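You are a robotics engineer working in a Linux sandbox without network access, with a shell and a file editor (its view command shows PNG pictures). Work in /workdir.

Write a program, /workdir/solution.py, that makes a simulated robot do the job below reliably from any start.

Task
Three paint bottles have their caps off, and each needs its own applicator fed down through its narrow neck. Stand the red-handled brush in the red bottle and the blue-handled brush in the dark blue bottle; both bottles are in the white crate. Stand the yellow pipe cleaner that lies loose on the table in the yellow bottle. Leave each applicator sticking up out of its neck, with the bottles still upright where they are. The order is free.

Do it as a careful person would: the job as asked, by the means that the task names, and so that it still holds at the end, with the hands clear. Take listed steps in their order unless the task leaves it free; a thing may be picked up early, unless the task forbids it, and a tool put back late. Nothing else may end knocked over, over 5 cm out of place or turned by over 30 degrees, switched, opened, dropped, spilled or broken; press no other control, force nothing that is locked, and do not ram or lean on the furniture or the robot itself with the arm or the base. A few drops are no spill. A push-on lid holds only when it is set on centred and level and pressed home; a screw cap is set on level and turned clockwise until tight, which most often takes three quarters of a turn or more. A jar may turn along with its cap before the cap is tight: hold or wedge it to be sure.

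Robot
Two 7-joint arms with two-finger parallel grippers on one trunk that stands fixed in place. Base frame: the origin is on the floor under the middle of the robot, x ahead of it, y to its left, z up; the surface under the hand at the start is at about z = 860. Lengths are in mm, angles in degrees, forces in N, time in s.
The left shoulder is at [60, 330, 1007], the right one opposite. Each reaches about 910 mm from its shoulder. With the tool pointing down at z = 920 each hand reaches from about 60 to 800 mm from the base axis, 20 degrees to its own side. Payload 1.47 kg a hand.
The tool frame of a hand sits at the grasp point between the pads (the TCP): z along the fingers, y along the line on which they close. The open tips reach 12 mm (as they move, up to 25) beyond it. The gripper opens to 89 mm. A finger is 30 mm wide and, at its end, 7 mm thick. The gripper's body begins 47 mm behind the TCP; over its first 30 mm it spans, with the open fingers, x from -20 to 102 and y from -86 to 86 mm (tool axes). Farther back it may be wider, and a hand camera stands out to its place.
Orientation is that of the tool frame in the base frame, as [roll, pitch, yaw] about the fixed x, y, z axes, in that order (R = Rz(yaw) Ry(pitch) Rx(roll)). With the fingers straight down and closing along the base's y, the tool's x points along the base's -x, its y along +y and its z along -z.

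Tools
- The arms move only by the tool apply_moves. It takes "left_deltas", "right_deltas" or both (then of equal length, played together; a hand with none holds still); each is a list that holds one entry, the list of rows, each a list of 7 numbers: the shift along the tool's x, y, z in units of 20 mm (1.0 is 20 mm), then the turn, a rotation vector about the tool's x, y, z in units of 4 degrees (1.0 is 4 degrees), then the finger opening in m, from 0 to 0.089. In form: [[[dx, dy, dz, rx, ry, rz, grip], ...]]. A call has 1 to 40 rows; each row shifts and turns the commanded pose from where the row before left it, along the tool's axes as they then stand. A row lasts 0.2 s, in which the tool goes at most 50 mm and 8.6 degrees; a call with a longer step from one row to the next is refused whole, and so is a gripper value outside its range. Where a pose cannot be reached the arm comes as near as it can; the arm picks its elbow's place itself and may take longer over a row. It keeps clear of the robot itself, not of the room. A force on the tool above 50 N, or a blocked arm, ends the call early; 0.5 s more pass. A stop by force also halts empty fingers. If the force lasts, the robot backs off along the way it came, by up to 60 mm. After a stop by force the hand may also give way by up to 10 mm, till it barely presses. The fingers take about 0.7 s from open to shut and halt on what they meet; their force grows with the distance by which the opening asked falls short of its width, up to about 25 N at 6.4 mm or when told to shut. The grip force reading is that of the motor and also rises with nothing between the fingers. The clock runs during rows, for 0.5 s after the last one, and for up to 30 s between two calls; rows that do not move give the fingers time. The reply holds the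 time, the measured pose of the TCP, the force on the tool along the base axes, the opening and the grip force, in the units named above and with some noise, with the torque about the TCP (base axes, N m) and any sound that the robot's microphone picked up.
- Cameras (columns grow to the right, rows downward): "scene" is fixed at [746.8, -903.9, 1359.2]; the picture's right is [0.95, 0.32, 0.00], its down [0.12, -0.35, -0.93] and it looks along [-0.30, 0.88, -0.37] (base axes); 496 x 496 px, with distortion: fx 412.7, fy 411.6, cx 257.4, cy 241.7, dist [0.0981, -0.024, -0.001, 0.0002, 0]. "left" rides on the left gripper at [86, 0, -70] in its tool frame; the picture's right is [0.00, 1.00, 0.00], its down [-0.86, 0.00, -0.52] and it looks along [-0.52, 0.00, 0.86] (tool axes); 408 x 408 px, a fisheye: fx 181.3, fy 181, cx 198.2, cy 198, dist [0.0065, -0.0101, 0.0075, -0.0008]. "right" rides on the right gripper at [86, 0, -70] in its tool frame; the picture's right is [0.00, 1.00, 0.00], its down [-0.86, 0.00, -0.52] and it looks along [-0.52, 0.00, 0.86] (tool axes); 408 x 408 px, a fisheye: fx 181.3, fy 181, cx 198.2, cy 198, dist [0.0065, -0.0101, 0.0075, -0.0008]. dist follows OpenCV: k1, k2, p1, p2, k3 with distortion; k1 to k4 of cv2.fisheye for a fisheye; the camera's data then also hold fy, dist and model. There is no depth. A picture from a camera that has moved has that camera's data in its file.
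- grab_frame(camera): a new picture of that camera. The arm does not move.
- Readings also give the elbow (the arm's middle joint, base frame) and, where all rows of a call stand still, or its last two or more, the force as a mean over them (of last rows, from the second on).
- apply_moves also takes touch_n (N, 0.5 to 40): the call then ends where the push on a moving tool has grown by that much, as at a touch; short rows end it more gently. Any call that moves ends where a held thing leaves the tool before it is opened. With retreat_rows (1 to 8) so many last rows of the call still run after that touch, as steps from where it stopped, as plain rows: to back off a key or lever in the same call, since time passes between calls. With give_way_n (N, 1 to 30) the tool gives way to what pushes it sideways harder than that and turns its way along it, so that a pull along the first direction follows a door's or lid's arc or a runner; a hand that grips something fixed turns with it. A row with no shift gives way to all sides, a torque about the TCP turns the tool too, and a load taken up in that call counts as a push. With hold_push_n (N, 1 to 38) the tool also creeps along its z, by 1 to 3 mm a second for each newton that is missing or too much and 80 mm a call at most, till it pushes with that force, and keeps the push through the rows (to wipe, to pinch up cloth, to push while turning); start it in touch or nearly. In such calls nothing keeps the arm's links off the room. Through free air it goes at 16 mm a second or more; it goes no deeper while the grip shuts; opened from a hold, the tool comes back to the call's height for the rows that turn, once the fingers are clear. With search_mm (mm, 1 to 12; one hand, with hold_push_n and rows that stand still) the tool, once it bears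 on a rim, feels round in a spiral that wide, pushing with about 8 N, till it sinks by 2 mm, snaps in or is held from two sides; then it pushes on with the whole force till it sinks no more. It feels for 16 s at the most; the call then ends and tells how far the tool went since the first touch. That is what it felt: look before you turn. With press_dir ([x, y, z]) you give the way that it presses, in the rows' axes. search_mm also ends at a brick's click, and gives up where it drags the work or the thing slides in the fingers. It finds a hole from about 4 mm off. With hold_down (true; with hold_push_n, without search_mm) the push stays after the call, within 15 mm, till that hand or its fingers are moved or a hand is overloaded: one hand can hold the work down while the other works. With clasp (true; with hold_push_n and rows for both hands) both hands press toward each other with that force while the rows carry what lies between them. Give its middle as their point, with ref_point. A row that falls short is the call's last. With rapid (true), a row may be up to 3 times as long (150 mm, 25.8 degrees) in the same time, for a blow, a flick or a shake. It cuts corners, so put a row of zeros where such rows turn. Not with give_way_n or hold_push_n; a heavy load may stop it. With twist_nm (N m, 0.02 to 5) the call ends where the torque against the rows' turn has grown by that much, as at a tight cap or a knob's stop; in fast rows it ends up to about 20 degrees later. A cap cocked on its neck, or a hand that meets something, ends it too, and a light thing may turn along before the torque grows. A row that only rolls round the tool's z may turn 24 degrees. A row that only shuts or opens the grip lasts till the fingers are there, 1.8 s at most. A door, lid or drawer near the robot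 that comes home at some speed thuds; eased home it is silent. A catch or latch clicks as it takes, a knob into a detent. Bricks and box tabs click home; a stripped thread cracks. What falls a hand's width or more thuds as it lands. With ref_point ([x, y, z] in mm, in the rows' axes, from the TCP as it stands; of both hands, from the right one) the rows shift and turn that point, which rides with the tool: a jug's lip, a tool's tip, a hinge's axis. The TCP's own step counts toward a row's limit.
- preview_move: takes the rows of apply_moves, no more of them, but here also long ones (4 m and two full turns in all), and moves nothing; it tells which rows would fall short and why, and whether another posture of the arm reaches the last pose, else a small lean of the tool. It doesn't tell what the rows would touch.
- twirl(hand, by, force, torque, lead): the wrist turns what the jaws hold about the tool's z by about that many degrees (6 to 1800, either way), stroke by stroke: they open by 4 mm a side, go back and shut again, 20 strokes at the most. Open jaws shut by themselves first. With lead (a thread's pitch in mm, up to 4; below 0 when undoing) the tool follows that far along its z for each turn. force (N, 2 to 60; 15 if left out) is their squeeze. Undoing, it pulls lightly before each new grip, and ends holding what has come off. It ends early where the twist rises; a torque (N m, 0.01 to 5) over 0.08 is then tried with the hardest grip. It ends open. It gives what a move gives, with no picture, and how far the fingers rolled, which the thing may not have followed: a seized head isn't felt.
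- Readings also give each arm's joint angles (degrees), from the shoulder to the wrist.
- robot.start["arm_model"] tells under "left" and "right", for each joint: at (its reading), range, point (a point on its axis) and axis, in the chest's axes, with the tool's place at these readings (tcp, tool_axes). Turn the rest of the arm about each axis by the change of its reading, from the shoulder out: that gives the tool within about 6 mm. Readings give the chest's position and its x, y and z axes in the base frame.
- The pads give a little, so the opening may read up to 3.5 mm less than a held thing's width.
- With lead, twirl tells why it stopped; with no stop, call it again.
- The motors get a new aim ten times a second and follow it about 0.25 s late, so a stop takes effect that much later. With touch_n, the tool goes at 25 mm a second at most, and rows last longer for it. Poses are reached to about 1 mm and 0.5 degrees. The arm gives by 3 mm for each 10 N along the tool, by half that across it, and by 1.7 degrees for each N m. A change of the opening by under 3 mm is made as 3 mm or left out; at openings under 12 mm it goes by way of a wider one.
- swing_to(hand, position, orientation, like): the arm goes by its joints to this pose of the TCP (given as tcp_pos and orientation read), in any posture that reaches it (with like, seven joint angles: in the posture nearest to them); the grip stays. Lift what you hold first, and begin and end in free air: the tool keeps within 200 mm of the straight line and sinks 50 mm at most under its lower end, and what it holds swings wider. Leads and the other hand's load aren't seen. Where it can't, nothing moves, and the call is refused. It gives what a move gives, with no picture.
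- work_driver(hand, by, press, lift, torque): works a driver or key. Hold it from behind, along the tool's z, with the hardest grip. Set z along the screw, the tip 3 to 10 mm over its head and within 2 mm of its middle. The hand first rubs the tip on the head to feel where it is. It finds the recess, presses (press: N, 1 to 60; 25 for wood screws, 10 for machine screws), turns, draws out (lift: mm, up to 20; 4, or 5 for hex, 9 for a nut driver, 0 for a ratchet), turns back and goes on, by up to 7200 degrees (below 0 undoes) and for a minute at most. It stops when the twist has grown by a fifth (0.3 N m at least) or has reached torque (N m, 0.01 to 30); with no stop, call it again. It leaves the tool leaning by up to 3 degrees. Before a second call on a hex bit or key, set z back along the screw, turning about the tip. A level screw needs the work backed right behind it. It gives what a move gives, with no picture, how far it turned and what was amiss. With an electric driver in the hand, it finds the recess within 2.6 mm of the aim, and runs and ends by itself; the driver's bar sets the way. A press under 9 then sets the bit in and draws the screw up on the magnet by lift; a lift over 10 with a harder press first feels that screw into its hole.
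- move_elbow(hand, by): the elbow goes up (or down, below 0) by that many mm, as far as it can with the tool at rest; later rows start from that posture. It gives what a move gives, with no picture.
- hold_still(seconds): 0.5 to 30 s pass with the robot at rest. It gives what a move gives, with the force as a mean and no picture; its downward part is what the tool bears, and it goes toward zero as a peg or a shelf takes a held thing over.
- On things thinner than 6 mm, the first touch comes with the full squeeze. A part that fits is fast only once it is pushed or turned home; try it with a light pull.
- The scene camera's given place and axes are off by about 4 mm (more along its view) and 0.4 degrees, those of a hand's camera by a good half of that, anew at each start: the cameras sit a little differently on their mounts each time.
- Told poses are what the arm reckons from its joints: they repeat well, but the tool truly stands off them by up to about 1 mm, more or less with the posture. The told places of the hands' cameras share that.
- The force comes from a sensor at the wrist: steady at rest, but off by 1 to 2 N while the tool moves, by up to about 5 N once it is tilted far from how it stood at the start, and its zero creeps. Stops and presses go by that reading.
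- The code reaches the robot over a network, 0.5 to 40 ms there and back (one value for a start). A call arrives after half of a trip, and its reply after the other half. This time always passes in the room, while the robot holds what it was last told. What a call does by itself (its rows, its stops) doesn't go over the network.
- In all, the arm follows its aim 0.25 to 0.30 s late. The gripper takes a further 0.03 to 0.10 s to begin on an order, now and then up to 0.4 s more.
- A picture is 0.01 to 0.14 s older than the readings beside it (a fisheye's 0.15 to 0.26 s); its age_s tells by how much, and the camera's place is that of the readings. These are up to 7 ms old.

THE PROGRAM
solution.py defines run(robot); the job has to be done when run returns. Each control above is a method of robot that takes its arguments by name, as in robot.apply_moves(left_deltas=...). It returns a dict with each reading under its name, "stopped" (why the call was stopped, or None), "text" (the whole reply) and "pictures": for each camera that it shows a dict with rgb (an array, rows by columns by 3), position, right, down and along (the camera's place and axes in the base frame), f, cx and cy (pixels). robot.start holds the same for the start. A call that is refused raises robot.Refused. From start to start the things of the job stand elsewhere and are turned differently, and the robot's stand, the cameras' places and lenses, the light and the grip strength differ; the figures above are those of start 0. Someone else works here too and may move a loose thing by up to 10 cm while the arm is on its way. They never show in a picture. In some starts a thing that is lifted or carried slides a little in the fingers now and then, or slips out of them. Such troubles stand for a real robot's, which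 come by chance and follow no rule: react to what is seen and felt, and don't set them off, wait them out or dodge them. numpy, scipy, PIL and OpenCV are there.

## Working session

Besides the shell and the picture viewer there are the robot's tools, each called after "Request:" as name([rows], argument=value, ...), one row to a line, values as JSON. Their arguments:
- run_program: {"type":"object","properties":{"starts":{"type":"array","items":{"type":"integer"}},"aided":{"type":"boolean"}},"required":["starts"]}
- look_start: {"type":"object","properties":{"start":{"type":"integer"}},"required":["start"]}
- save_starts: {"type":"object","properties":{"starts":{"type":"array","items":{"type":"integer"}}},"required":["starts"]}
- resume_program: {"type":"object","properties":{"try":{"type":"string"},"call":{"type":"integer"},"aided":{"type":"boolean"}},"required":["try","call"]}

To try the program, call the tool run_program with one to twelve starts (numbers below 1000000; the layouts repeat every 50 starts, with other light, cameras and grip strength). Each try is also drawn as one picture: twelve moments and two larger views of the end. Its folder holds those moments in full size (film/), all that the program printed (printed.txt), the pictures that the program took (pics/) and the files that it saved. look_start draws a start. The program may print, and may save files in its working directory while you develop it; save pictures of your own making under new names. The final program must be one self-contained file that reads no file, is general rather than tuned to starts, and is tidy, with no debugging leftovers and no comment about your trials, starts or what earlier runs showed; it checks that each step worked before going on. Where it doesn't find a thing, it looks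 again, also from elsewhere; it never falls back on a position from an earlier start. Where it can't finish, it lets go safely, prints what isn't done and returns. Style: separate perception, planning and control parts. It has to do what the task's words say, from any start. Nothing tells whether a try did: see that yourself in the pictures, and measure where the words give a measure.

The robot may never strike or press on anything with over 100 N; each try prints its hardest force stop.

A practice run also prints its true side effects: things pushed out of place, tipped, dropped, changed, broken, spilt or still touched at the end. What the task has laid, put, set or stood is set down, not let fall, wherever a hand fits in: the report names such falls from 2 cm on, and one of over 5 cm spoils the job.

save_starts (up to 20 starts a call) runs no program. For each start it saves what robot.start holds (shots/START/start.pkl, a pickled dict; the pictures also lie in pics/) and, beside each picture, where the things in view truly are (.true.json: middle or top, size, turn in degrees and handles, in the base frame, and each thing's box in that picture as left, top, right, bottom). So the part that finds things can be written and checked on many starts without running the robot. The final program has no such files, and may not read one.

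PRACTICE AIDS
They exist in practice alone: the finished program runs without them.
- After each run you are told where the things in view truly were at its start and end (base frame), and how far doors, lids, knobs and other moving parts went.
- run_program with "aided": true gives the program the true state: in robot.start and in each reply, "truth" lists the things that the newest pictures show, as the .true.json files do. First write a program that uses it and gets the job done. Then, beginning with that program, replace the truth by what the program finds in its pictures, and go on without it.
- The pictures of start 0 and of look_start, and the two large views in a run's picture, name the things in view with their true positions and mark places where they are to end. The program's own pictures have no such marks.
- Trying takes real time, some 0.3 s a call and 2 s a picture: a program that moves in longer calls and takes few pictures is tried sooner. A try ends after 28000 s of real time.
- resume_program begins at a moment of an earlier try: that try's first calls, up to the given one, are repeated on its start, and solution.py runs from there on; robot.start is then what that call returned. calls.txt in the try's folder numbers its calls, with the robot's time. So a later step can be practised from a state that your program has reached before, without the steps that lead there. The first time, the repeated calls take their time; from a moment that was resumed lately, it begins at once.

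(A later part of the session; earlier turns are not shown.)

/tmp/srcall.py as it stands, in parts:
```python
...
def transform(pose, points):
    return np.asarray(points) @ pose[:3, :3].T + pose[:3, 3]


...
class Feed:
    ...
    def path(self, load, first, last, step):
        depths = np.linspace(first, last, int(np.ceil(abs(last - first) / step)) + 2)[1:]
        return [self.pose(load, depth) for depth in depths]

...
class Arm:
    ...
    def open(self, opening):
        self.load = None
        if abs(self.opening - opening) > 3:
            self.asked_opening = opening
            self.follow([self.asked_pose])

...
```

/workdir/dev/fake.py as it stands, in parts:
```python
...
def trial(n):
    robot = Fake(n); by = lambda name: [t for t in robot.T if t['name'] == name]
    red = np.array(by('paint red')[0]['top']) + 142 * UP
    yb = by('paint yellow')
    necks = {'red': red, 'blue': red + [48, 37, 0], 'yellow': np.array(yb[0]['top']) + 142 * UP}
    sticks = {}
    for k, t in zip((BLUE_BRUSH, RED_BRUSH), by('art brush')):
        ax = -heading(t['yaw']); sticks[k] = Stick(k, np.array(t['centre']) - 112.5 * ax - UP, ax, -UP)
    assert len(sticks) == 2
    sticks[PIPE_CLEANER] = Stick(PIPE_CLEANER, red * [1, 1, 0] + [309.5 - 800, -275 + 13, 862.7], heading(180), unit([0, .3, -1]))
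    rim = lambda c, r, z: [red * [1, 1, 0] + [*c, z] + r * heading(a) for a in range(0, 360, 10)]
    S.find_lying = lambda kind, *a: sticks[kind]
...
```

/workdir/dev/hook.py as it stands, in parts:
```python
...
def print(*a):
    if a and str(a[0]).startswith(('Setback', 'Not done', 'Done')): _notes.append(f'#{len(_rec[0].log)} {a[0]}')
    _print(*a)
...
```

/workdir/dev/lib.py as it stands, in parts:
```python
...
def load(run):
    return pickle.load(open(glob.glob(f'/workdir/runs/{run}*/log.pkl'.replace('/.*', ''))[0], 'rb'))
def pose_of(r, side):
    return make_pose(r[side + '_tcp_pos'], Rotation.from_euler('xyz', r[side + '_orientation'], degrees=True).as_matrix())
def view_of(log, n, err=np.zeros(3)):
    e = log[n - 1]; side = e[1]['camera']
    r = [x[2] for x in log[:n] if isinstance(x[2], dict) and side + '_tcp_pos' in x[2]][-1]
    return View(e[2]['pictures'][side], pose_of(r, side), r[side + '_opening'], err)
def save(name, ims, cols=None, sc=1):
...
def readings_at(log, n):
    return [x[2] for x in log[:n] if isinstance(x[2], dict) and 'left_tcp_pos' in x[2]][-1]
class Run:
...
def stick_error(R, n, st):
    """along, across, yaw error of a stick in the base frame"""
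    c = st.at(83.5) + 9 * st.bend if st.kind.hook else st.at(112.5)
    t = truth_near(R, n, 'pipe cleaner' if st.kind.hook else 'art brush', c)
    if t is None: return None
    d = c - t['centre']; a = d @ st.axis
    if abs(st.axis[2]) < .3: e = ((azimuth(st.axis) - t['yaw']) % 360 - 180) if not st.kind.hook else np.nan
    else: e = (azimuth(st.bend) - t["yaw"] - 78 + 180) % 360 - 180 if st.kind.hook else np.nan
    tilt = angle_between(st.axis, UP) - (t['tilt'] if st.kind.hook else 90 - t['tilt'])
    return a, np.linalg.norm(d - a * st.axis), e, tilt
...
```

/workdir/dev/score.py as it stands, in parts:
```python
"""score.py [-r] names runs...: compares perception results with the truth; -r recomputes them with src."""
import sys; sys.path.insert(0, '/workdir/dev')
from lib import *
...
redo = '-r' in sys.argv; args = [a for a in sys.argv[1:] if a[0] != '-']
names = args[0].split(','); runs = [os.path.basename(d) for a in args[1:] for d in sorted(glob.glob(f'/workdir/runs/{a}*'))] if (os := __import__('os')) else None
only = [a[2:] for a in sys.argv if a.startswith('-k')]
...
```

View /workdir/v/a.png

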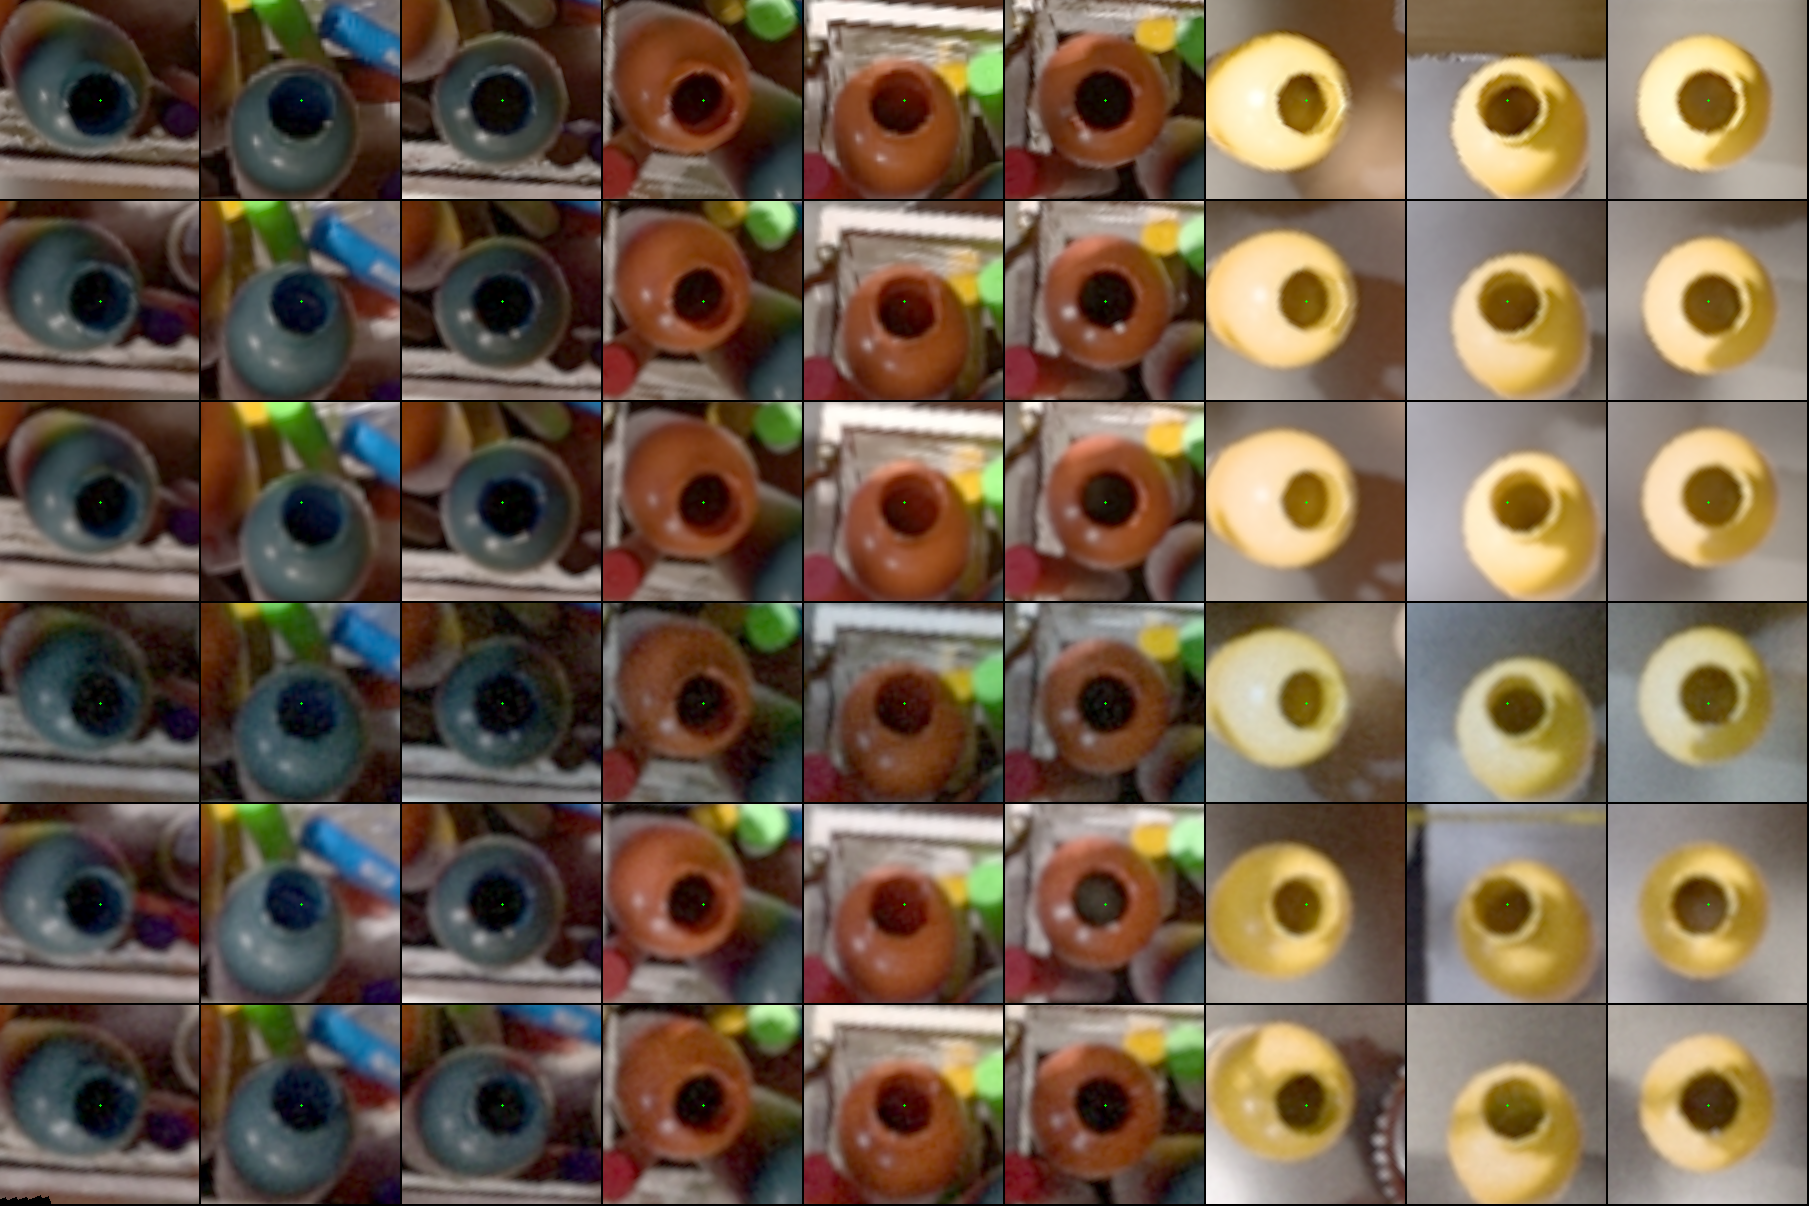

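```bash
cd /workdir && cat > dev/events.py <<'EOF'
"""Jumps of things that no hand held, and slides in the fingers."""
import sys,os; sys.path.insert(0,'/workdir/dev')
from lib import *
for d in [d for a in sys.argv[1:] for d in sorted(glob.glob(f'/workdir/runs/{a}*'))]:
    start,log=pickle.load(open(d+'/log.pkl','rb')); last={}; r=start; out=[]
    for n,e in enumerate(log,1):
        if not isinstance(e[2],dict): continue
        if 'left_tcp_pos' in e[2]: r=e[2]
        for t in e[2].get('truth',[]):
            if t['name'] not in ('art brush','pipe cleaner','paint yellow','paint red','paint blue','paint bowl','mixing pot','scribbled scrap','foil dish'): continue
            c=np.array(t.get('centre',t.get('top'))); key=t['name']
            if key=='paint bowl' and abs(c[2]-918)>2: continue
            if key=='art brush':
                ts=[x for x in e[2]['truth'] if x['name']==key]
                if len(ts)<2: continue
                key+=str([x is t for x in ts].index(True))
            hands={h:transform(np.linalg.inv(pose_of(r,h)),c) for h in ('left','right') if 0.7<r[h+'_opening']<14 and np.linalg.norm(c-r[h+'_tcp_pos'])<130}
            if key in last:
                c0,h0,n0=last[key]; common=set(hands)&set(h0)
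                if common:
                    h=common.pop(); dd=hands[h]-h0[h]
                    if np.linalg.norm(dd)>4: out.append(f"  #{n} {'/'.join(e[3][4:])[:45]} {key} SLID in {h} by {dd}")
                elif not hands and np.linalg.norm(c-c0)>6 and not (c[2]>940 and 'feed' in e[3]+log[n0-1][3]):
                    out.append(f"  #{n0}-{n} {'/'.join(e[3][4:])[:45]} {key} {'FELL' if h0 else 'MOVED'} {c0} -> {c} yaw {t['yaw']} R{r['right_tcp_pos']}")
            last[key]=c,hands,n
    print(os.path.basename(d)); out and print('\n'.join(out))
EOF
python dev/events.py 011 012 013
```

```text
011_start2
  #22-22 stand/measure_neck/search_crate/reach/swing pipe cleaner MOVED [ 226. -172.  855.] -> [768. -56. 947.] yaw -178.0 R[329.8, -470.0, 1200.5]
  #22-22 stand/measure_neck/search_crate/reach/swing pipe cleaner MOVED [768. -56. 947.] -> [747. -33. 939.] yaw 162.0 R[329.8, -470.0, 1200.5]
  #22-23 stand/measure_neck/search_crate/look pipe cleaner MOVED [747. -33. 939.] -> [ 226. -172.  855.] yaw 90.0 R[329.8, -470.0, 1200.5]
  #23-23 stand/measure_neck/search_crate/look pipe cleaner MOVED [ 226. -172.  855.] -> [768. -56. 947.] yaw -178.0 R[329.8, -470.0, 1200.5]
  #23-23 stand/measure_neck/search_crate/look pipe cleaner MOVED [768. -56. 947.] -> [747. -33. 939.] yaw 162.0 R[329.8, -470.0, 1200.5]
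  #23-24 stand/measure_neck/reach/swing pipe cleaner MOVED [747. -33. 939.] -> [ 226. -172.  855.] yaw 90.0 R[329.8, -469.9, 1200.5]
  #34-35 stand/pick_up/pinch/feel/follow art brush1 MOVED [276. 136. 865.] -> [332. 103. 865.] yaw 176.0 R[269.5, 137.5, 913.5]
  #79-79 stand/feed/aim/watch_feed/travel/reach/swing/ pipe cleaner MOVED [775. -29. 941.] -> [747. -33. 939.] yaw 162.0 R[774.1, 7.8, 1128.8]
  #79-80 stand/feed/aim/measure_load/look pipe cleaner MOVED [747. -33. 939.] -> [ 226. -172.  855.] yaw 90.0 R[774.1, 7.8, 1128.8]
  #80-80 stand/feed/aim/measure_load/look pipe cleaner MOVED [775. -29. 941.] -> [747. -33. 939.] yaw 162.0 R[774.1, 7.8, 1128.8]
  #80-81 stand/feed/aim/measure_load/line/follow pipe cleaner MOVED [747. -33. 939.] -> [ 226. -172.  855.] yaw 90.0 R[774.5, 6.9, 1128.2]
  #81-81 stand/feed/aim/measure_load/line/follow pipe cleaner MOVED [775. -29. 941.] -> [747. -33. 939.] yaw 162.0 R[774.5, 6.9, 1128.2]
  #81-82 stand/feed/aim/measure_load/look pipe cleaner MOVED [747. -33. 939.] -> [ 226. -172.  855.] yaw 90.0 R[774.5, 6.9, 1128.2]
  #82-82 stand/feed/aim/measure_load/look pipe cleaner MOVED [775. -29. 941.] -> [747. -33. 939.] yaw 162.0 R[774.5, 6.9, 1128.2]
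  #82-83 stand/measure_neck/park/travel/reach/swing pipe cleaner MOVED [747. -33. 939.] -> [ 226. -172.  855.] yaw 90.0 R[774.7, 7.3, 1128.1]
  #83-83 stand/measure_neck/park/travel/reach/swing pipe cleaner MOVED [ 226. -172.  855.] -> [790. -41. 946.] yaw 179.0 R[774.7, 7.3, 1128.1]
  #83-83 stand/measure_neck/park/travel/reach/swing pipe cleaner MOVED [790. -41. 946.] -> [768. -56. 947.] yaw -178.0 R[774.7, 7.3, 1128.1]
  #83-83 stand/measure_neck/park/travel/reach/swing pipe cleaner MOVED [768. -56. 947.] -> [777. -50. 943.] yaw -179.0 R[774.7, 7.3, 1128.1]
  #83-83 stand/measure_neck/park/travel/reach/swing pipe cleaner MOVED [777. -50. 943.] -> [775. -29. 941.] yaw -179.0 R[774.7, 7.3, 1128.1]
  #83-83 stand/measure_neck/park/travel/reach/swing pipe cleaner MOVED [775. -29. 941.] -> [747. -33. 939.] yaw 162.0 R[774.7, 7.3, 1128.1]
  #83-84 stand/measure_neck/open/follow pipe cleaner MOVED [747. -33. 939.] -> [ 226. -172.  855.] yaw 90.0 R[775.7, 8.4, 1128.1]
  #84-84 stand/measure_neck/open/follow pipe cleaner MOVED [ 226. -172.  855.] -> [790. -41. 946.] yaw 179.0 R[775.7, 8.4, 1128.1]
  #84-84 stand/measure_neck/open/follow pipe cleaner MOVED [790. -41. 946.] -> [768. -56. 947.] yaw -178.0 R[775.7, 8.4, 1128.1]
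  #84-84 stand/measure_neck/open/follow pipe cleaner MOVED [768. -56. 947.] -> [777. -50. 943.] yaw -179.0 R[775.7, 8.4, 1128.1]
  #84-84 stand/measure_neck/open/follow pipe cleaner MOVED [777. -50. 943.] -> [775. -29. 941.] yaw -179.0 R[775.7, 8.4, 1128.1]
  #84-84 stand/measure_neck/open/follow pipe cleaner MOVED [775. -29. 941.] -> [747. -33. 939.] yaw 162.0 R[775.7, 8.4, 1128.1]
  #84-85 stand/measure_neck/reach/swing pipe cleaner MOVED [747. -33. 939.] -> [ 226. -172.  855.] yaw 90.0 R[826.7, 55.9, 1077.3]
  #95-95 stand/feed/aim/watch_feed/travel/reach/swing/ pipe cleaner MOVED [768. -56. 947.] -> [747. -33. 939.] yaw 162.0 R[714.7, -3.6, 1128.4]
  #95-96 stand/feed/aim/measure_load/look pipe cleaner MOVED [747. -33. 939.] -> [ 226. -172.  855.] yaw 90.0 R[714.7, -3.6, 1128.4]
  #96-96 stand/feed/aim/measure_load/look pipe cleaner MOVED [768. -56. 947.] -> [747. -33. 939.] yaw 162.0 R[714.7, -3.6, 1128.4]
  #96-97 stand/feed/aim/measure_load/line/follow pipe cleaner MOVED [747. -33. 939.] -> [ 226. -172.  855.] yaw 90.0 R[714.6, -3.4, 1128.4]
  #97-97 stand/feed/aim/measure_load/line/follow pipe cleaner MOVED [768. -56. 947.] -> [747. -33. 939.] yaw 162.0 R[714.6, -3.4, 1128.4]
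  #97-98 stand/feed/aim/measure_load/look pipe cleaner MOVED [747. -33. 939.] -> [ 226. -172.  855.] yaw 90.0 R[714.6, -3.4, 1128.4]
  #98-98 stand/feed/aim/measure_load/look pipe cleaner MOVED [768. -56. 947.] -> [747. -33. 939.] yaw 162.0 R[714.6, -3.4, 1128.4]
  #98-99 stand/feed/aim/line/follow pipe cleaner MOVED [747. -33. 939.] -> [ 226. -172.  855.] yaw 90.0 R[714.7, -3.5, 1128.4]
  #99-99 stand/feed/aim/line/follow pipe cleaner MOVED [768. -56. 947.] -> [747. -33. 939.] yaw 162.0 R[714.7, -3.5, 1128.4]
  #99-100 stand/feed/enter/line/follow pipe cleaner MOVED [747. -33. 939.] -> [ 226. -172.  855.] yaw 90.0 R[714.6, -3.5, 1128.5]
  #100-100 stand/feed/enter/line/follow pipe cleaner MOVED [768. -56. 947.] -> [747. -33. 939.] yaw 162.0 R[714.6, -3.5, 1128.5]
  #100-101 stand/feed/enter/feel/follow pipe cleaner MOVED [747. -33. 939.] -> [ 226. -172.  855.] yaw 90.0 R[714.6, -3.6, 1128.5]
  #101-101 stand/feed/enter/feel/follow pipe cleaner MOVED [768. -56. 947.] -> [747. -33. 939.] yaw 162.0 R[714.6, -3.6, 1128.5]
  #101-102 stand/feed/enter/look pipe cleaner MOVED [747. -33. 939.] -> [ 226. -172.  855.] yaw 90.0 R[714.6, -3.6, 1128.5]
  #102-102 stand/feed/enter/look pipe cleaner MOVED [768. -56. 947.] -> [747. -33. 939.] yaw 162.0 R[714.6, -3.6, 1128.5]
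  #102-103 stand/feed/lower/feel/follow pipe cleaner MOVED [747. -33. 939.] -> [ 226. -172.  855.] yaw 90.0 R[714.6, -3.5, 1128.4]
  #106-107 stand/feed/look pipe cleaner MOVED [768. -56. 947.] -> [ 226. -172.  855.] yaw 90.0 R[714.7, -3.6, 1128.4]
  #107-108 stand/measure_neck/park/travel/reach/swing/sw pipe cleaner MOVED [768. -56. 947.] -> [ 226. -172.  855.] yaw 90.0 R[643.3, -332.1, 1189.2]
  #142-142 stand/feed/aim/watch_feed/travel/reach/swing pipe cleaner MOVED [777. -50. 943.] -> [747. -33. 939.] yaw 162.0 R[761.5, -36.1, 1121.9]
  #142-142 stand/feed/aim/watch_feed/travel/reach/swing pipe cleaner MOVED [775. -29. 941.] -> [763. -44. 938.] yaw -176.0 R[761.5, -36.1, 1121.9]
  #142-143 stand/feed/aim/measure_load/look pipe cleaner MOVED [764. -39. 938.] -> [ 226. -172.  855.] yaw 90.0 R[761.5, -36.1, 1121.9]
  #143-143 stand/feed/aim/measure_load/look pipe cleaner MOVED [758. -51. 942.] -> [747. -33. 939.] yaw 162.0 R[761.5, -36.1, 1121.9]
  #143-143 stand/feed/aim/measure_load/look pipe cleaner MOVED [782. -39. 943.] -> [757. -47. 940.] yaw 166.0 R[761.5, -36.1, 1121.9]
  #143-144 stand/feed/aim/measure_load/line/follow pipe cleaner MOVED [757. -47. 940.] -> [ 226. -172.  855.] yaw 90.0 R[761.5, -35.9, 1121.7]
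  #144-144 stand/feed/aim/measure_load/line/follow pipe cleaner MOVED [758. -51. 942.] -> [747. -33. 939.] yaw 162.0 R[761.5, -35.9, 1121.7]
  #144-144 stand/feed/aim/measure_load/line/follow pipe cleaner MOVED [782. -39. 943.] -> [757. -47. 940.] yaw 166.0 R[761.5, -35.9, 1121.7]
  #144-145 stand/feed/aim/measure_load/look pipe cleaner MOVED [757. -47. 940.] -> [ 226. -172.  855.] yaw 90.0 R[761.5, -35.9, 1121.7]
  #145-145 stand/feed/aim/measure_load/look pipe cleaner MOVED [758. -51. 942.] -> [747. -33. 939.] yaw 162.0 R[761.5, -35.9, 1121.7]
  #145-145 stand/feed/aim/measure_load/look pipe cleaner MOVED [782. -39. 943.] -> [757. -47. 940.] yaw 166.0 R[761.5, -35.9, 1121.7]
  #145-146 stand/feed/aim/line/follow pipe cleaner MOVED [757. -47. 940.] -> [ 226. -172.  855.] yaw 90.0 R[761.5, -36.0, 1121.6]
  #146-146 stand/feed/aim/line/follow pipe cleaner MOVED [758. -51. 942.] -> [747. -33. 939.] yaw 162.0 R[761.5, -36.0, 1121.6]
  #146-146 stand/feed/aim/line/follow pipe cleaner MOVED [782. -39. 943.] -> [757. -47. 940.] yaw 166.0 R[761.5, -36.0, 1121.6]
  #146-147 stand/feed/enter/line/follow pipe cleaner MOVED [757. -47. 940.] -> [ 226. -172.  855.] yaw 90.0 R[761.5, -35.9, 1121.7]
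  #147-147 stand/feed/enter/line/follow pipe cleaner MOVED [758. -51. 942.] -> [747. -33. 939.] yaw 162.0 R[761.5, -35.9, 1121.7]
  #147-147 stand/feed/enter/line/follow pipe cleaner MOVED [782. -39. 943.] -> [757. -47. 940.] yaw 166.0 R[761.5, -35.9, 1121.7]
  #147-148 stand/feed/enter/feel/follow pipe cleaner MOVED [757. -47. 940.] -> [ 226. -172.  855.] yaw 90.0 R[761.5, -35.9, 1121.7]
  #148-148 stand/feed/enter/feel/follow pipe cleaner MOVED [758. -51. 942.] -> [747. -33. 939.] yaw 162.0 R[761.5, -35.9, 1121.7]
  #148-149 stand/feed/enter/look pipe cleaner MOVED [782. -39. 943.] -> [ 226. -172.  855.] yaw 90.0 R[761.5, -35.9, 1121.7]
  #149-149 stand/feed/enter/look pipe cleaner MOVED [758. -51. 942.] -> [747. -33. 939.] yaw 162.0 R[761.5, -35.9, 1121.7]
  #149-150 stand/feed/lower/feel/follow pipe cleaner MOVED [782. -39. 943.] -> [ 226. -172.  855.] yaw 90.0 R[761.5, -35.9, 1121.7]
  #153-153 stand/feed/line/follow pipe cleaner MOVED [758. -51. 942.] -> [747. -33. 939.] yaw 162.0 R[761.6, -36.0, 1121.6]
  #153-154 stand/feed/look pipe cleaner MOVED [775. -67. 943.] -> [ 226. -172.  855.] yaw 90.0 R[761.6, -36.0, 1121.6]
  #154-154 stand/feed/look pipe cleaner MOVED [758. -51. 942.] -> [747. -33. 939.] yaw 162.0 R[761.6, -36.0, 1121.6]
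  #154-155 stand/measure_neck/park/travel/reach/swing pipe cleaner MOVED [775. -67. 943.] -> [ 226. -172.  855.] yaw 90.0 R[329.1, -471.2, 1200.4]
012_start0
  #57-58 stand/feed/aim/measure_load/look pipe cleaner MOVED [ 777. -150.  943.] -> [ 226. -272.  855.] yaw 90.0 R[797.5, -94.5, 1116.2]
  #58-59 stand/feed/aim/measure_load/line/follow pipe cleaner MOVED [ 798. -144.  941.] -> [ 226. -272.  855.] yaw 90.0 R[798.2, -95.0, 1116.7]
  #59-60 stand/feed/aim/measure_load/look pipe cleaner MOVED [ 798. -144.  941.] -> [ 226. -272.  855.] yaw 90.0 R[798.2, -95.0, 1116.7]
  #60-61 stand/feed/aim/line/follow pipe cleaner MOVED [ 798. -144.  941.] -> [ 226. -272.  855.] yaw 90.0 R[798.1, -95.0, 1116.8]
  #61-62 stand/feed/enter/line/follow pipe cleaner MOVED [ 798. -144.  941.] -> [ 226. -272.  855.] yaw 90.0 R[798.2, -95.1, 1116.8]
  #62-63 stand/feed/enter/feel/follow pipe cleaner MOVED [ 798. -144.  941.] -> [ 226. -272.  855.] yaw 90.0 R[798.1, -95.0, 1116.8]
  #63-64 stand/feed/enter/look pipe cleaner MOVED [ 798. -144.  941.] -> [ 226. -272.  855.] yaw 90.0 R[798.1, -95.0, 1116.8]
  #64-65 stand/feed/lower/feel/follow pipe cleaner MOVED [ 798. -144.  941.] -> [ 226. -272.  855.] yaw 90.0 R[798.1, -95.0, 1116.8]
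  #68-69 stand/feed/look pipe cleaner MOVED [ 798. -144.  941.] -> [ 226. -272.  855.] yaw 90.0 R[798.2, -95.1, 1116.7]
  #69-70 stand/measure_neck/park/travel/reach/swing pipe cleaner MOVED [ 798. -144.  941.] -> [ 226. -272.  855.] yaw 90.0 R[330.2, -470.2, 1200.2]
  #106-106 stand/feed/aim/watch_feed/travel/reach/swing pipe cleaner MOVED [ 777. -150.  943.] -> [ 757. -147.  940.] yaw 166.0 R[744.2, -129.4, 1118.0]
  #106-106 stand/feed/aim/watch_feed/travel/reach/swing pipe cleaner MOVED [ 775. -167.  943.] -> [ 767. -142.  940.] yaw 176.0 R[744.2, -129.4, 1118.0]
  #106-107 stand/feed/aim/measure_load/look pipe cleaner MOVED [ 767. -142.  940.] -> [ 226. -272.  855.] yaw 90.0 R[744.2, -129.4, 1118.0]
  #107-107 stand/feed/aim/measure_load/look pipe cleaner MOVED [ 783. -159.  946.] -> [ 747. -133.  939.] yaw 162.0 R[744.2, -129.4, 1118.0]
  #107-107 stand/feed/aim/measure_load/look pipe cleaner MOVED [ 777. -150.  943.] -> [ 757. -147.  940.] yaw 166.0 R[744.2, -129.4, 1118.0]
  #107-108 stand/feed/aim/measure_load/line/follow pipe cleaner MOVED [ 782. -139.  943.] -> [ 226. -272.  855.] yaw 90.0 R[744.4, -129.5, 1119.0]
  #108-108 stand/feed/aim/measure_load/line/follow pipe cleaner MOVED [ 783. -159.  946.] -> [ 747. -133.  939.] yaw 162.0 R[744.4, -129.5, 1119.0]
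  #108-108 stand/feed/aim/measure_load/line/follow pipe cleaner MOVED [ 777. -150.  943.] -> [ 757. -147.  940.] yaw 166.0 R[744.4, -129.5, 1119.0]
  #108-109 stand/feed/aim/measure_load/look pipe cleaner MOVED [ 775. -167.  943.] -> [ 226. -272.  855.] yaw 90.0 R[744.4, -129.5, 1119.0]
  #109-109 stand/feed/aim/measure_load/look pipe cleaner MOVED [ 783. -159.  946.] -> [ 747. -133.  939.] yaw 162.0 R[744.4, -129.5, 1119.0]
  #109-109 stand/feed/aim/measure_load/look pipe cleaner MOVED [ 777. -150.  943.] -> [ 757. -147.  940.] yaw 166.0 R[744.4, -129.5, 1119.0]
  #109-110 stand/feed/aim/line/follow pipe cleaner MOVED [ 775. -167.  943.] -> [ 226. -272.  855.] yaw 90.0 R[744.4, -129.6, 1119.0]
  #110-110 stand/feed/aim/line/follow pipe cleaner MOVED [ 783. -159.  946.] -> [ 747. -133.  939.] yaw 162.0 R[744.4, -129.6, 1119.0]
  #110-110 stand/feed/aim/line/follow pipe cleaner MOVED [ 777. -150.  943.] -> [ 757. -147.  940.] yaw 166.0 R[744.4, -129.6, 1119.0]
  #110-111 stand/feed/enter/line/follow pipe cleaner MOVED [ 775. -167.  943.] -> [ 226. -272.  855.] yaw 90.0 R[744.4, -129.6, 1119.1]
  #111-111 stand/feed/enter/line/follow pipe cleaner MOVED [ 783. -159.  946.] -> [ 747. -133.  939.] yaw 162.0 R[744.4, -129.6, 1119.1]
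  #111-111 stand/feed/enter/line/follow pipe cleaner MOVED [ 777. -150.  943.] -> [ 757. -147.  940.] yaw 166.0 R[744.4, -129.6, 1119.1]
  #111-112 stand/feed/enter/feel/follow pipe cleaner MOVED [ 775. -167.  943.] -> [ 226. -272.  855.] yaw 90.0 R[744.4, -129.5, 1119.0]
  #112-112 stand/feed/enter/feel/follow pipe cleaner MOVED [ 783. -159.  946.] -> [ 747. -133.  939.] yaw 162.0 R[744.4, -129.5, 1119.0]
  #112-112 stand/feed/enter/feel/follow pipe cleaner MOVED [ 777. -150.  943.] -> [ 757. -147.  940.] yaw 166.0 R[744.4, -129.5, 1119.0]
  #112-113 stand/feed/enter/look pipe cleaner MOVED [ 757. -147.  940.] -> [ 226. -272.  855.] yaw 90.0 R[744.4, -129.5, 1119.0]
  #113-113 stand/feed/enter/look pipe cleaner MOVED [ 783. -159.  946.] -> [ 747. -133.  939.] yaw 162.0 R[744.4, -129.5, 1119.0]
  #113-113 stand/feed/enter/look pipe cleaner MOVED [ 777. -150.  943.] -> [ 757. -147.  940.] yaw 166.0 R[744.4, -129.5, 1119.0]
  #113-114 stand/feed/lower/feel/follow pipe cleaner MOVED [ 757. -147.  940.] -> [ 226. -272.  855.] yaw 90.0 R[744.4, -129.6, 1119.1]
  #117-117 stand/feed/line/follow pipe cleaner MOVED [ 783. -159.  946.] -> [ 747. -133.  939.] yaw 162.0 R[744.5, -129.6, 1119.0]
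  #117-117 stand/feed/line/follow pipe cleaner MOVED [ 777. -150.  943.] -> [ 757. -147.  940.] yaw 166.0 R[744.5, -129.6, 1119.0]
  #117-118 stand/feed/look pipe cleaner MOVED [ 757. -147.  940.] -> [ 226. -272.  855.] yaw 90.0 R[744.5, -129.6, 1119.0]
  #118-118 stand/feed/look pipe cleaner MOVED [ 783. -159.  946.] -> [ 747. -133.  939.] yaw 162.0 R[744.5, -129.6, 1119.0]
  #118-118 stand/feed/look pipe cleaner MOVED [ 777. -150.  943.] -> [ 757. -147.  940.] yaw 166.0 R[744.5, -129.6, 1119.0]
  #118-119 stand/measure_neck/park/travel/reach/swing pipe cleaner MOVED [ 757. -147.  940.] -> [ 226. -272.  855.] yaw 90.0 R[329.6, -470.4, 1199.5]
  #150-151 stand/hand_over/offer/lay_down/open/follow pipe cleaner FELL [366.   4. 868.] -> [367.  -8. 871.] yaw -86.0 R[344.8, -0.1, 898.0]
< truncated lines 115-684 >
...asure_load/line/follow pipe cleaner MOVED [ 804. -104.  941.] -> [ 226. -222.  855.] yaw 90.0 R[804.7, -61.5, 1124.9]
  #58-59 stand/feed/aim/measure_load/look pipe cleaner MOVED [ 804. -104.  941.] -> [ 226. -222.  855.] yaw 90.0 R[804.7, -61.5, 1124.9]
  #59-60 stand/feed/aim/line/follow pipe cleaner MOVED [ 804. -104.  941.] -> [ 226. -222.  855.] yaw 90.0 R[804.8, -61.5, 1124.8]
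  #60-61 stand/feed/enter/line/follow pipe cleaner MOVED [ 804. -104.  941.] -> [ 226. -222.  855.] yaw 90.0 R[804.7, -61.5, 1124.9]
  #61-62 stand/feed/enter/feel/follow pipe cleaner MOVED [ 804. -104.  941.] -> [ 226. -222.  855.] yaw 90.0 R[804.8, -61.5, 1124.9]
  #62-63 stand/feed/enter/look pipe cleaner MOVED [ 804. -104.  941.] -> [ 226. -222.  855.] yaw 90.0 R[804.8, -61.5, 1124.9]
  #63-64 stand/feed/lower/feel/follow pipe cleaner MOVED [ 804. -104.  941.] -> [ 226. -222.  855.] yaw 90.0 R[804.7, -61.4, 1124.9]
  #67-68 stand/feed/look pipe cleaner MOVED [ 804. -104.  941.] -> [ 226. -222.  855.] yaw 90.0 R[804.8, -61.5, 1124.8]
  #68-69 stand/measure_neck/park/travel/reach/swing pipe cleaner MOVED [ 804. -104.  941.] -> [ 226. -222.  855.] yaw 90.0 R[330.0, -470.3, 1199.5]
  #103-103 stand/feed/aim/watch_feed/travel/reach/swing pipe cleaner MOVED [ 775. -117.  943.] -> [ 767. -111.  937.] yaw -178.0 R[753.3, -81.2, 1119.8]
  #103-103 stand/feed/aim/watch_feed/travel/reach/swing pipe cleaner MOVED [ 767. -111.  937.] -> [752. -98. 935.] yaw -179.0 R[753.3, -81.2, 1119.8]
  #103-103 stand/feed/aim/watch_feed/travel/reach/swing pipe cleaner MOVED [752. -98. 935.] -> [ 785. -111.  939.] yaw 172.0 R[753.3, -81.2, 1119.8]
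  #103-103 stand/feed/aim/watch_feed/travel/reach/swing pipe cleaner MOVED [ 785. -111.  939.] -> [ 793. -119.  940.] yaw 179.0 R[753.3, -81.2, 1119.8]
  #103-104 stand/feed/aim/measure_load/look pipe cleaner MOVED [ 793. -119.  940.] -> [ 226. -222.  855.] yaw 90.0 R[753.3, -81.2, 1119.8]
  #104-104 stand/feed/aim/measure_load/look pipe cleaner MOVED [ 777. -100.  943.] -> [747. -83. 939.] yaw 162.0 R[753.3, -81.2, 1119.8]
  #104-104 stand/feed/aim/measure_load/look pipe cleaner MOVED [ 775. -117.  943.] -> [757. -97. 940.] yaw 166.0 R[753.3, -81.2, 1119.8]
  #104-105 stand/feed/aim/measure_load/line/follow pipe cleaner MOVED [757. -97. 940.] -> [ 226. -222.  855.] yaw 90.0 R[753.4, -81.7, 1119.4]
  #105-105 stand/feed/aim/measure_load/line/follow pipe cleaner MOVED [ 777. -100.  943.] -> [747. -83. 939.] yaw 162.0 R[753.4, -81.7, 1119.4]
  #105-105 stand/feed/aim/measure_load/line/follow pipe cleaner MOVED [ 775. -117.  943.] -> [757. -97. 940.] yaw 166.0 R[753.4, -81.7, 1119.4]
  #105-106 stand/feed/aim/measure_load/look pipe cleaner MOVED [775. -79. 941.] -> [ 226. -222.  855.] yaw 90.0 R[753.4, -81.7, 1119.4]
  #106-106 stand/feed/aim/measure_load/look pipe cleaner MOVED [ 777. -100.  943.] -> [747. -83. 939.] yaw 162.0 R[753.4, -81.7, 1119.4]
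  #106-106 stand/feed/aim/measure_load/look pipe cleaner MOVED [ 775. -117.  943.] -> [757. -97. 940.] yaw 166.0 R[753.4, -81.7, 1119.4]
  #106-107 stand/feed/aim/line/follow pipe cleaner MOVED [775. -79. 941.] -> [ 226. -222.  855.] yaw 90.0 R[753.4, -81.7, 1119.5]
  #107-107 stand/feed/aim/line/follow pipe cleaner MOVED [ 777. -100.  943.] -> [747. -83. 939.] yaw 162.0 R[753.4, -81.7, 1119.5]
  #107-107 stand/feed/aim/line/follow pipe cleaner MOVED [ 775. -117.  943.] -> [757. -97. 940.] yaw 166.0 R[753.4, -81.7, 1119.5]
  #107-108 stand/feed/enter/line/follow pipe cleaner MOVED [775. -79. 941.] -> [ 226. -222.  855.] yaw 90.0 R[753.4, -81.7, 1119.5]
  #108-108 stand/feed/enter/line/follow pipe cleaner MOVED [ 777. -100.  943.] -> [747. -83. 939.] yaw 162.0 R[753.4, -81.7, 1119.5]
  #108-108 stand/feed/enter/line/follow pipe cleaner MOVED [ 775. -117.  943.] -> [757. -97. 940.] yaw 166.0 R[753.4, -81.7, 1119.5]
  #108-109 stand/feed/enter/feel/follow pipe cleaner MOVED [775. -79. 941.] -> [ 226. -222.  855.] yaw 90.0 R[753.4, -81.8, 1119.4]
  #109-109 stand/feed/enter/feel/follow pipe cleaner MOVED [ 777. -100.  943.] -> [747. -83. 939.] yaw 162.0 R[753.4, -81.8, 1119.4]
  #109-109 stand/feed/enter/feel/follow pipe cleaner MOVED [ 775. -117.  943.] -> [757. -97. 940.] yaw 166.0 R[753.4, -81.8, 1119.4]
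  #109-110 stand/feed/enter/look pipe cleaner MOVED [757. -97. 940.] -> [ 226. -222.  855.] yaw 90.0 R[753.4, -81.8, 1119.4]
  #110-110 stand/feed/enter/look pipe cleaner MOVED [ 777. -100.  943.] -> [747. -83. 939.] yaw 162.0 R[753.4, -81.8, 1119.4]
  #110-110 stand/feed/enter/look pipe cleaner MOVED [ 775. -117.  943.] -> [757. -97. 940.] yaw 166.0 R[753.4, -81.8, 1119.4]
  #110-111 stand/feed/lower/feel/follow pipe cleaner MOVED [757. -97. 940.] -> [ 226. -222.  855.] yaw 90.0 R[753.4, -81.7, 1119.4]
  #114-114 stand/feed/line/follow pipe cleaner MOVED [ 777. -100.  943.] -> [747. -83. 939.] yaw 162.0 R[753.5, -81.8, 1119.3]
  #114-115 stand/feed/look pipe cleaner MOVED [782. -89. 943.] -> [ 226. -222.  855.] yaw 90.0 R[753.5, -81.8, 1119.3]
  #115-115 stand/feed/look pipe cleaner MOVED [ 777. -100.  943.] -> [747. -83. 939.] yaw 162.0 R[753.5, -81.8, 1119.3]
  #115-116 stand/measure_neck/park/travel/reach/swing pipe cleaner MOVED [782. -89. 943.] -> [ 226. -222.  855.] yaw 90.0 R[329.6, -469.8, 1200.0]
013_start8
  #33-34 stand/pick_up/pinch/feel/follow art brush1 MOVED [275. 129. 865.] -> [316. 195. 864.] yaw 13.0 R[285.6, 127.5, 913.2]
  #78-79 stand/feed/aim/measure_load/look pipe cleaner MOVED [775. -79. 941.] -> [ 226. -222.  855.] yaw 90.0 R[804.9, -63.5, 1125.4]
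  #79-80 stand/feed/aim/measure_load/line/follow pipe cleaner MOVED [775. -79. 941.] -> [ 226. -222.  855.] yaw 90.0 R[805.0, -63.5, 1125.2]
  #80-81 stand/feed/aim/measure_load/look pipe cleaner MOVED [775. -79. 941.] -> [ 226. -222.  855.] yaw 90.0 R[805.0, -63.5, 1125.2]
  #81-82 stand/feed/aim/line/follow pipe cleaner MOVED [775. -79. 941.] -> [ 226. -222.  855.] yaw 90.0 R[805.0, -63.5, 1125.2]
  #82-83 stand/feed/enter/line/follow pipe cleaner MOVED [775. -79. 941.] -> [ 226. -222.  855.] yaw 90.0 R[805.0, -63.5, 1125.2]
  #83-84 stand/feed/enter/feel/follow pipe cleaner MOVED [775. -79. 941.] -> [ 226. -222.  855.] yaw 90.0 R[805.0, -63.5, 1125.2]
  #84-85 stand/feed/enter/look pipe cleaner MOVED [775. -79. 941.] -> [ 226. -222.  855.] yaw 90.0 R[805.0, -63.5, 1125.2]
  #85-86 stand/feed/lower/feel/follow pipe cleaner MOVED [775. -79. 941.] -> [ 226. -222.  855.] yaw 90.0 R[805.0, -63.5, 1125.2]
  #89-90 stand/feed/look pipe cleaner MOVED [798. -94. 941.] -> [ 226. -222.  855.] yaw 90.0 R[805.1, -63.6, 1125.2]
  #90-91 stand/measure_neck/park/travel/reach/swing pipe cleaner MOVED [798. -94. 941.] -> [ 226. -222.  855.] yaw 90.0 R[330.9, -469.9, 1200.0]
  #125-125 stand/feed/aim/watch_feed/travel/reach/swing pipe cleaner MOVED [ 758. -101.  942.] -> [747. -83. 939.] yaw 162.0 R[754.7, -82.1, 1117.8]
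  #125-126 stand/feed/aim/measure_load/look pipe cleaner MOVED [798. -94. 941.] -> [ 226. -222.  855.] yaw 90.0 R[754.7, -82.1, 1117.8]
  #126-126 stand/feed/aim/measure_load/look pipe cleaner MOVED [ 758. -101.  942.] -> [747. -83. 939.] yaw 162.0 R[754.7, -82.1, 1117.8]
  #126-126 stand/feed/aim/measure_load/look pipe cleaner MOVED [ 775. -117.  943.] -> [757. -97. 940.] yaw 166.0 R[754.7, -82.1, 1117.8]
  #126-127 stand/feed/aim/measure_load/line/follow pipe cleaner MOVED [757. -97. 940.] -> [ 226. -222.  855.] yaw 90.0 R[754.9, -82.2, 1117.4]
  #127-127 stand/feed/aim/measure_load/line/follow pipe cleaner MOVED [ 758. -101.  942.] -> [747. -83. 939.] yaw 162.0 R[754.9, -82.2, 1117.4]
  #127-127 stand/feed/aim/measure_load/line/follow pipe cleaner MOVED [ 775. -117.  943.] -> [757. -97. 940.] yaw 166.0 R[754.9, -82.2, 1117.4]
  #127-128 stand/feed/aim/measure_load/look pipe cleaner MOVED [757. -97. 940.] -> [ 226. -222.  855.] yaw 90.0 R[754.9, -82.2, 1117.4]
  #128-128 stand/feed/aim/measure_load/look pipe cleaner MOVED [ 758. -101.  942.] -> [747. -83. 939.] yaw 162.0 R[754.9, -82.2, 1117.4]
  #128-128 stand/feed/aim/measure_load/look pipe cleaner MOVED [ 775. -117.  943.] -> [757. -97. 940.] yaw 166.0 R[754.9, -82.2, 1117.4]
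  #128-129 stand/feed/aim/line/follow pipe cleaner MOVED [757. -97. 940.] -> [ 226. -222.  855.] yaw 90.0 R[755.0, -82.2, 1117.4]
  #129-129 stand/feed/aim/line/follow pipe cleaner MOVED [ 758. -101.  942.] -> [747. -83. 939.] yaw 162.0 R[755.0, -82.2, 1117.4]
  #129-129 stand/feed/aim/line/follow pipe cleaner MOVED [ 775. -117.  943.] -> [757. -97. 940.] yaw 166.0 R[755.0, -82.2, 1117.4]
  #129-130 stand/feed/enter/line/follow pipe cleaner MOVED [757. -97. 940.] -> [ 226. -222.  855.] yaw 90.0 R[755.0, -82.2, 1117.4]
  #130-130 stand/feed/enter/line/follow pipe cleaner MOVED [ 758. -101.  942.] -> [747. -83. 939.] yaw 162.0 R[755.0, -82.2, 1117.4]
  #130-130 stand/feed/enter/line/follow pipe cleaner MOVED [ 775. -117.  943.] -> [757. -97. 940.] yaw 166.0 R[755.0, -82.2, 1117.4]
  #130-131 stand/feed/enter/feel/follow pipe cleaner MOVED [757. -97. 940.] -> [ 226. -222.  855.] yaw 90.0 R[755.0, -82.3, 1117.4]
  #131-131 stand/feed/enter/feel/follow pipe cleaner MOVED [ 758. -101.  942.] -> [747. -83. 939.] yaw 162.0 R[755.0, -82.3, 1117.4]
  #131-132 stand/feed/enter/look pipe cleaner MOVED [ 775. -117.  943.] -> [ 226. -222.  855.] yaw 90.0 R[755.0, -82.3, 1117.4]
  #132-132 stand/feed/enter/look pipe cleaner MOVED [ 758. -101.  942.] -> [747. -83. 939.] yaw 162.0 R[755.0, -82.3, 1117.4]
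  #132-133 stand/feed/lower/feel/follow pipe cleaner MOVED [ 775. -117.  943.] -> [ 226. -222.  855.] yaw 90.0 R[755.0, -82.2, 1117.4]
  #136-136 stand/feed/line/follow pipe cleaner MOVED [ 758. -101.  942.] -> [747. -83. 939.] yaw 162.0 R[755.0, -82.3, 1117.4]
  #136-137 stand/feed/look pipe cleaner MOVED [782. -89. 943.] -> [ 226. -222.  855.] yaw 90.0 R[755.0, -82.3, 1117.4]
  #137-137 stand/feed/look pipe cleaner MOVED [ 758. -101.  942.] -> [747. -83. 939.] yaw 162.0 R[755.0, -82.3, 1117.4]
  #137-138 stand/measure_neck/park/travel/reach/swing pipe cleaner MOVED [782. -89. 943.] -> [ 226. -222.  855.] yaw 90.0 R[330.2, -469.8, 1199.8]
  #156 stand/hand_over/offer/travel/reach/swing pipe cleaner SLID in right by [ 0.3  0.1 -4.3]
013_start9
  #56-57 stand/feed/aim/measure_load/look pipe cleaner MOVED [775. -79. 941.] -> [ 226. -222.  855.] yaw 90.0 R[804.3, -62.6, 1125.4]
  #57-58 stand/feed/aim/measure_load/line/follow pipe cleaner MOVED [775. -79. 941.] -> [ 226. -222.  855.] yaw 90.0 R[804.5, -62.7, 1125.3]
  #58-59 stand/feed/aim/measure_load/look pipe cleaner MOVED [775. -79. 941.] -> [ 226. -222.  855.] yaw 90.0 R[804.5, -62.7, 1125.3]
  #59-60 stand/feed/aim/line/follow pipe cleaner MOVED [782. -89. 943.] -> [ 226. -222.  855.] yaw 90.0 R[804.5, -62.6, 1125.3]
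  #60-61 stand/feed/enter/line/follow pipe cleaner MOVED [782. -89. 943.] -> [ 226. -222.  855.] yaw 90.0 R[804.5, -62.7, 1125.2]
  #61-62 stand/feed/enter/feel/follow pipe cleaner MOVED [782. -89. 943.] -> [ 226. -222.  855.] yaw 90.0 R[804.5, -62.7, 1125.3]
  #62-63 stand/feed/enter/look pipe cleaner MOVED [782. -89. 943.] -> [ 226. -222.  855.] yaw 90.0 R[804.5, -62.7, 1125.3]
  #63-64 stand/feed/lower/feel/follow pipe cleaner MOVED [782. -89. 943.] -> [ 226. -222.  855.] yaw 90.0 R[804.5, -62.7, 1125.3]
  #67-68 stand/feed/look pipe cleaner MOVED [798. -94. 941.] -> [ 226. -222.  855.] yaw 90.0 R[804.5, -62.5, 1125.3]
  #68-69 stand/measure_neck/park/travel/reach/swing pipe cleaner MOVED [798. -94. 941.] -> [ 226. -222.  855.] yaw 90.0 R[330.2, -469.9, 1199.6]
  #103-103 stand/feed/aim/watch_feed/travel/reach/swing pipe cleaner MOVED [ 758. -101.  942.] -> [747. -83. 939.] yaw 162.0 R[753.3, -81.5, 1122.8]
  #103-103 stand/feed/aim/watch_feed/travel/reach/swing pipe cleaner MOVED [ 775. -117.  943.] -> [757. -97. 940.] yaw 166.0 R[753.3, -81.5, 1122.8]
  #103-103 stand/feed/aim/watch_feed/travel/reach/swing pipe cleaner MOVED [775. -79. 941.] -> [764. -89. 938.] yaw 177.0 R[753.3, -81.5, 1122.8]
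  #103-104 stand/feed/aim/measure_load/look pipe cleaner MOVED [764. -89. 938.] -> [ 226. -222.  855.] yaw 90.0 R[753.3, -81.5, 1122.8]
  #104-104 stand/feed/aim/measure_load/look pipe cleaner MOVED [ 777. -100.  943.] -> [747. -83. 939.] yaw 162.0 R[753.3, -81.5, 1122.8]
  #104-104 stand/feed/aim/measure_load/look pipe cleaner MOVED [ 775. -117.  943.] -> [757. -97. 940.] yaw 166.0 R[753.3, -81.5, 1122.8]
  #104-105 stand/feed/aim/measure_load/line/follow pipe cleaner MOVED [757. -97. 940.] -> [ 226. -222.  855.] yaw 90.0 R[753.3, -81.6, 1123.2]
  #105-105 stand/feed/aim/measure_load/line/follow pipe cleaner MOVED [ 777. -100.  943.] -> [747. -83. 939.] yaw 162.0 R[753.3, -81.6, 1123.2]
  #105-105 stand/feed/aim/measure_load/line/follow pipe cleaner MOVED [ 775. -117.  943.] -> [757. -97. 940.] yaw 166.0 R[753.3, -81.6, 1123.2]
  #105-106 stand/feed/aim/measure_load/look pipe cleaner MOVED [757. -97. 940.] -> [ 226. -222.  855.] yaw 90.0 R[753.3, -81.6, 1123.2]
  #106-106 stand/feed/aim/measure_load/look pipe cleaner MOVED [ 777. -100.  943.] -> [747. -83. 939.] yaw 162.0 R[753.3, -81.6, 1123.2]
  #106-106 stand/feed/aim/measure_load/look pipe cleaner MOVED [ 775. -117.  943.] -> [757. -97. 940.] yaw 166.0 R[753.3, -81.6, 1123.2]
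  #106-107 stand/feed/aim/line/follow pipe cleaner MOVED [757. -97. 940.] -> [ 226. -222.  855.] yaw 90.0 R[753.2, -81.6, 1123.2]
  #107-107 stand/feed/aim/line/follow pipe cleaner MOVED [ 777. -100.  943.] -> [747. -83. 939.] yaw 162.0 R[753.2, -81.6, 1123.2]
  #107-107 stand/feed/aim/line/follow pipe cleaner MOVED [ 775. -117.  943.] -> [757. -97. 940.] yaw 166.0 R[753.2, -81.6, 1123.2]
  #107-108 stand/feed/enter/line/follow pipe cleaner MOVED [757. -97. 940.] -> [ 226. -222.  855.] yaw 90.0 R[753.2, -81.5, 1123.2]
  #108-108 stand/feed/enter/line/follow pipe cleaner MOVED [ 777. -100.  943.] -> [747. -83. 939.] yaw 162.0 R[753.2, -81.5, 1123.2]
  #108-108 stand/feed/enter/line/follow pipe cleaner MOVED [ 775. -117.  943.] -> [757. -97. 940.] yaw 166.0 R[753.2, -81.5, 1123.2]
  #108-109 stand/feed/enter/feel/follow pipe cleaner MOVED [757. -97. 940.] -> [ 226. -222.  855.] yaw 90.0 R[753.3, -81.6, 1123.1]
  #109-109 stand/feed/enter/feel/follow pipe cleaner MOVED [ 777. -100.  943.] -> [747. -83. 939.] yaw 162.0 R[753.3, -81.6, 1123.1]
  #109-110 stand/feed/enter/look pipe cleaner MOVED [ 775. -117.  943.] -> [ 226. -222.  855.] yaw 90.0 R[753.3, -81.6, 1123.1]
  #110-110 stand/feed/enter/look pipe cleaner MOVED [ 777. -100.  943.] -> [747. -83. 939.] yaw 162.0 R[753.3, -81.6, 1123.1]
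  #110-111 stand/feed/lower/feel/follow pipe cleaner MOVED [ 775. -117.  943.] -> [ 226. -222.  855.] yaw 90.0 R[753.2, -81.6, 1123.2]
  #114-115 stand/feed/look pipe cleaner MOVED [ 777. -100.  943.] -> [ 226. -222.  855.] yaw 90.0 R[753.2, -81.5, 1123.2]
  #115-116 stand/measure_neck/park/travel/reach/swing pipe cleaner MOVED [ 777. -100.  943.] -> [ 226. -222.  855.] yaw 90.0 R[329.2, -469.9, 1199.7]
```

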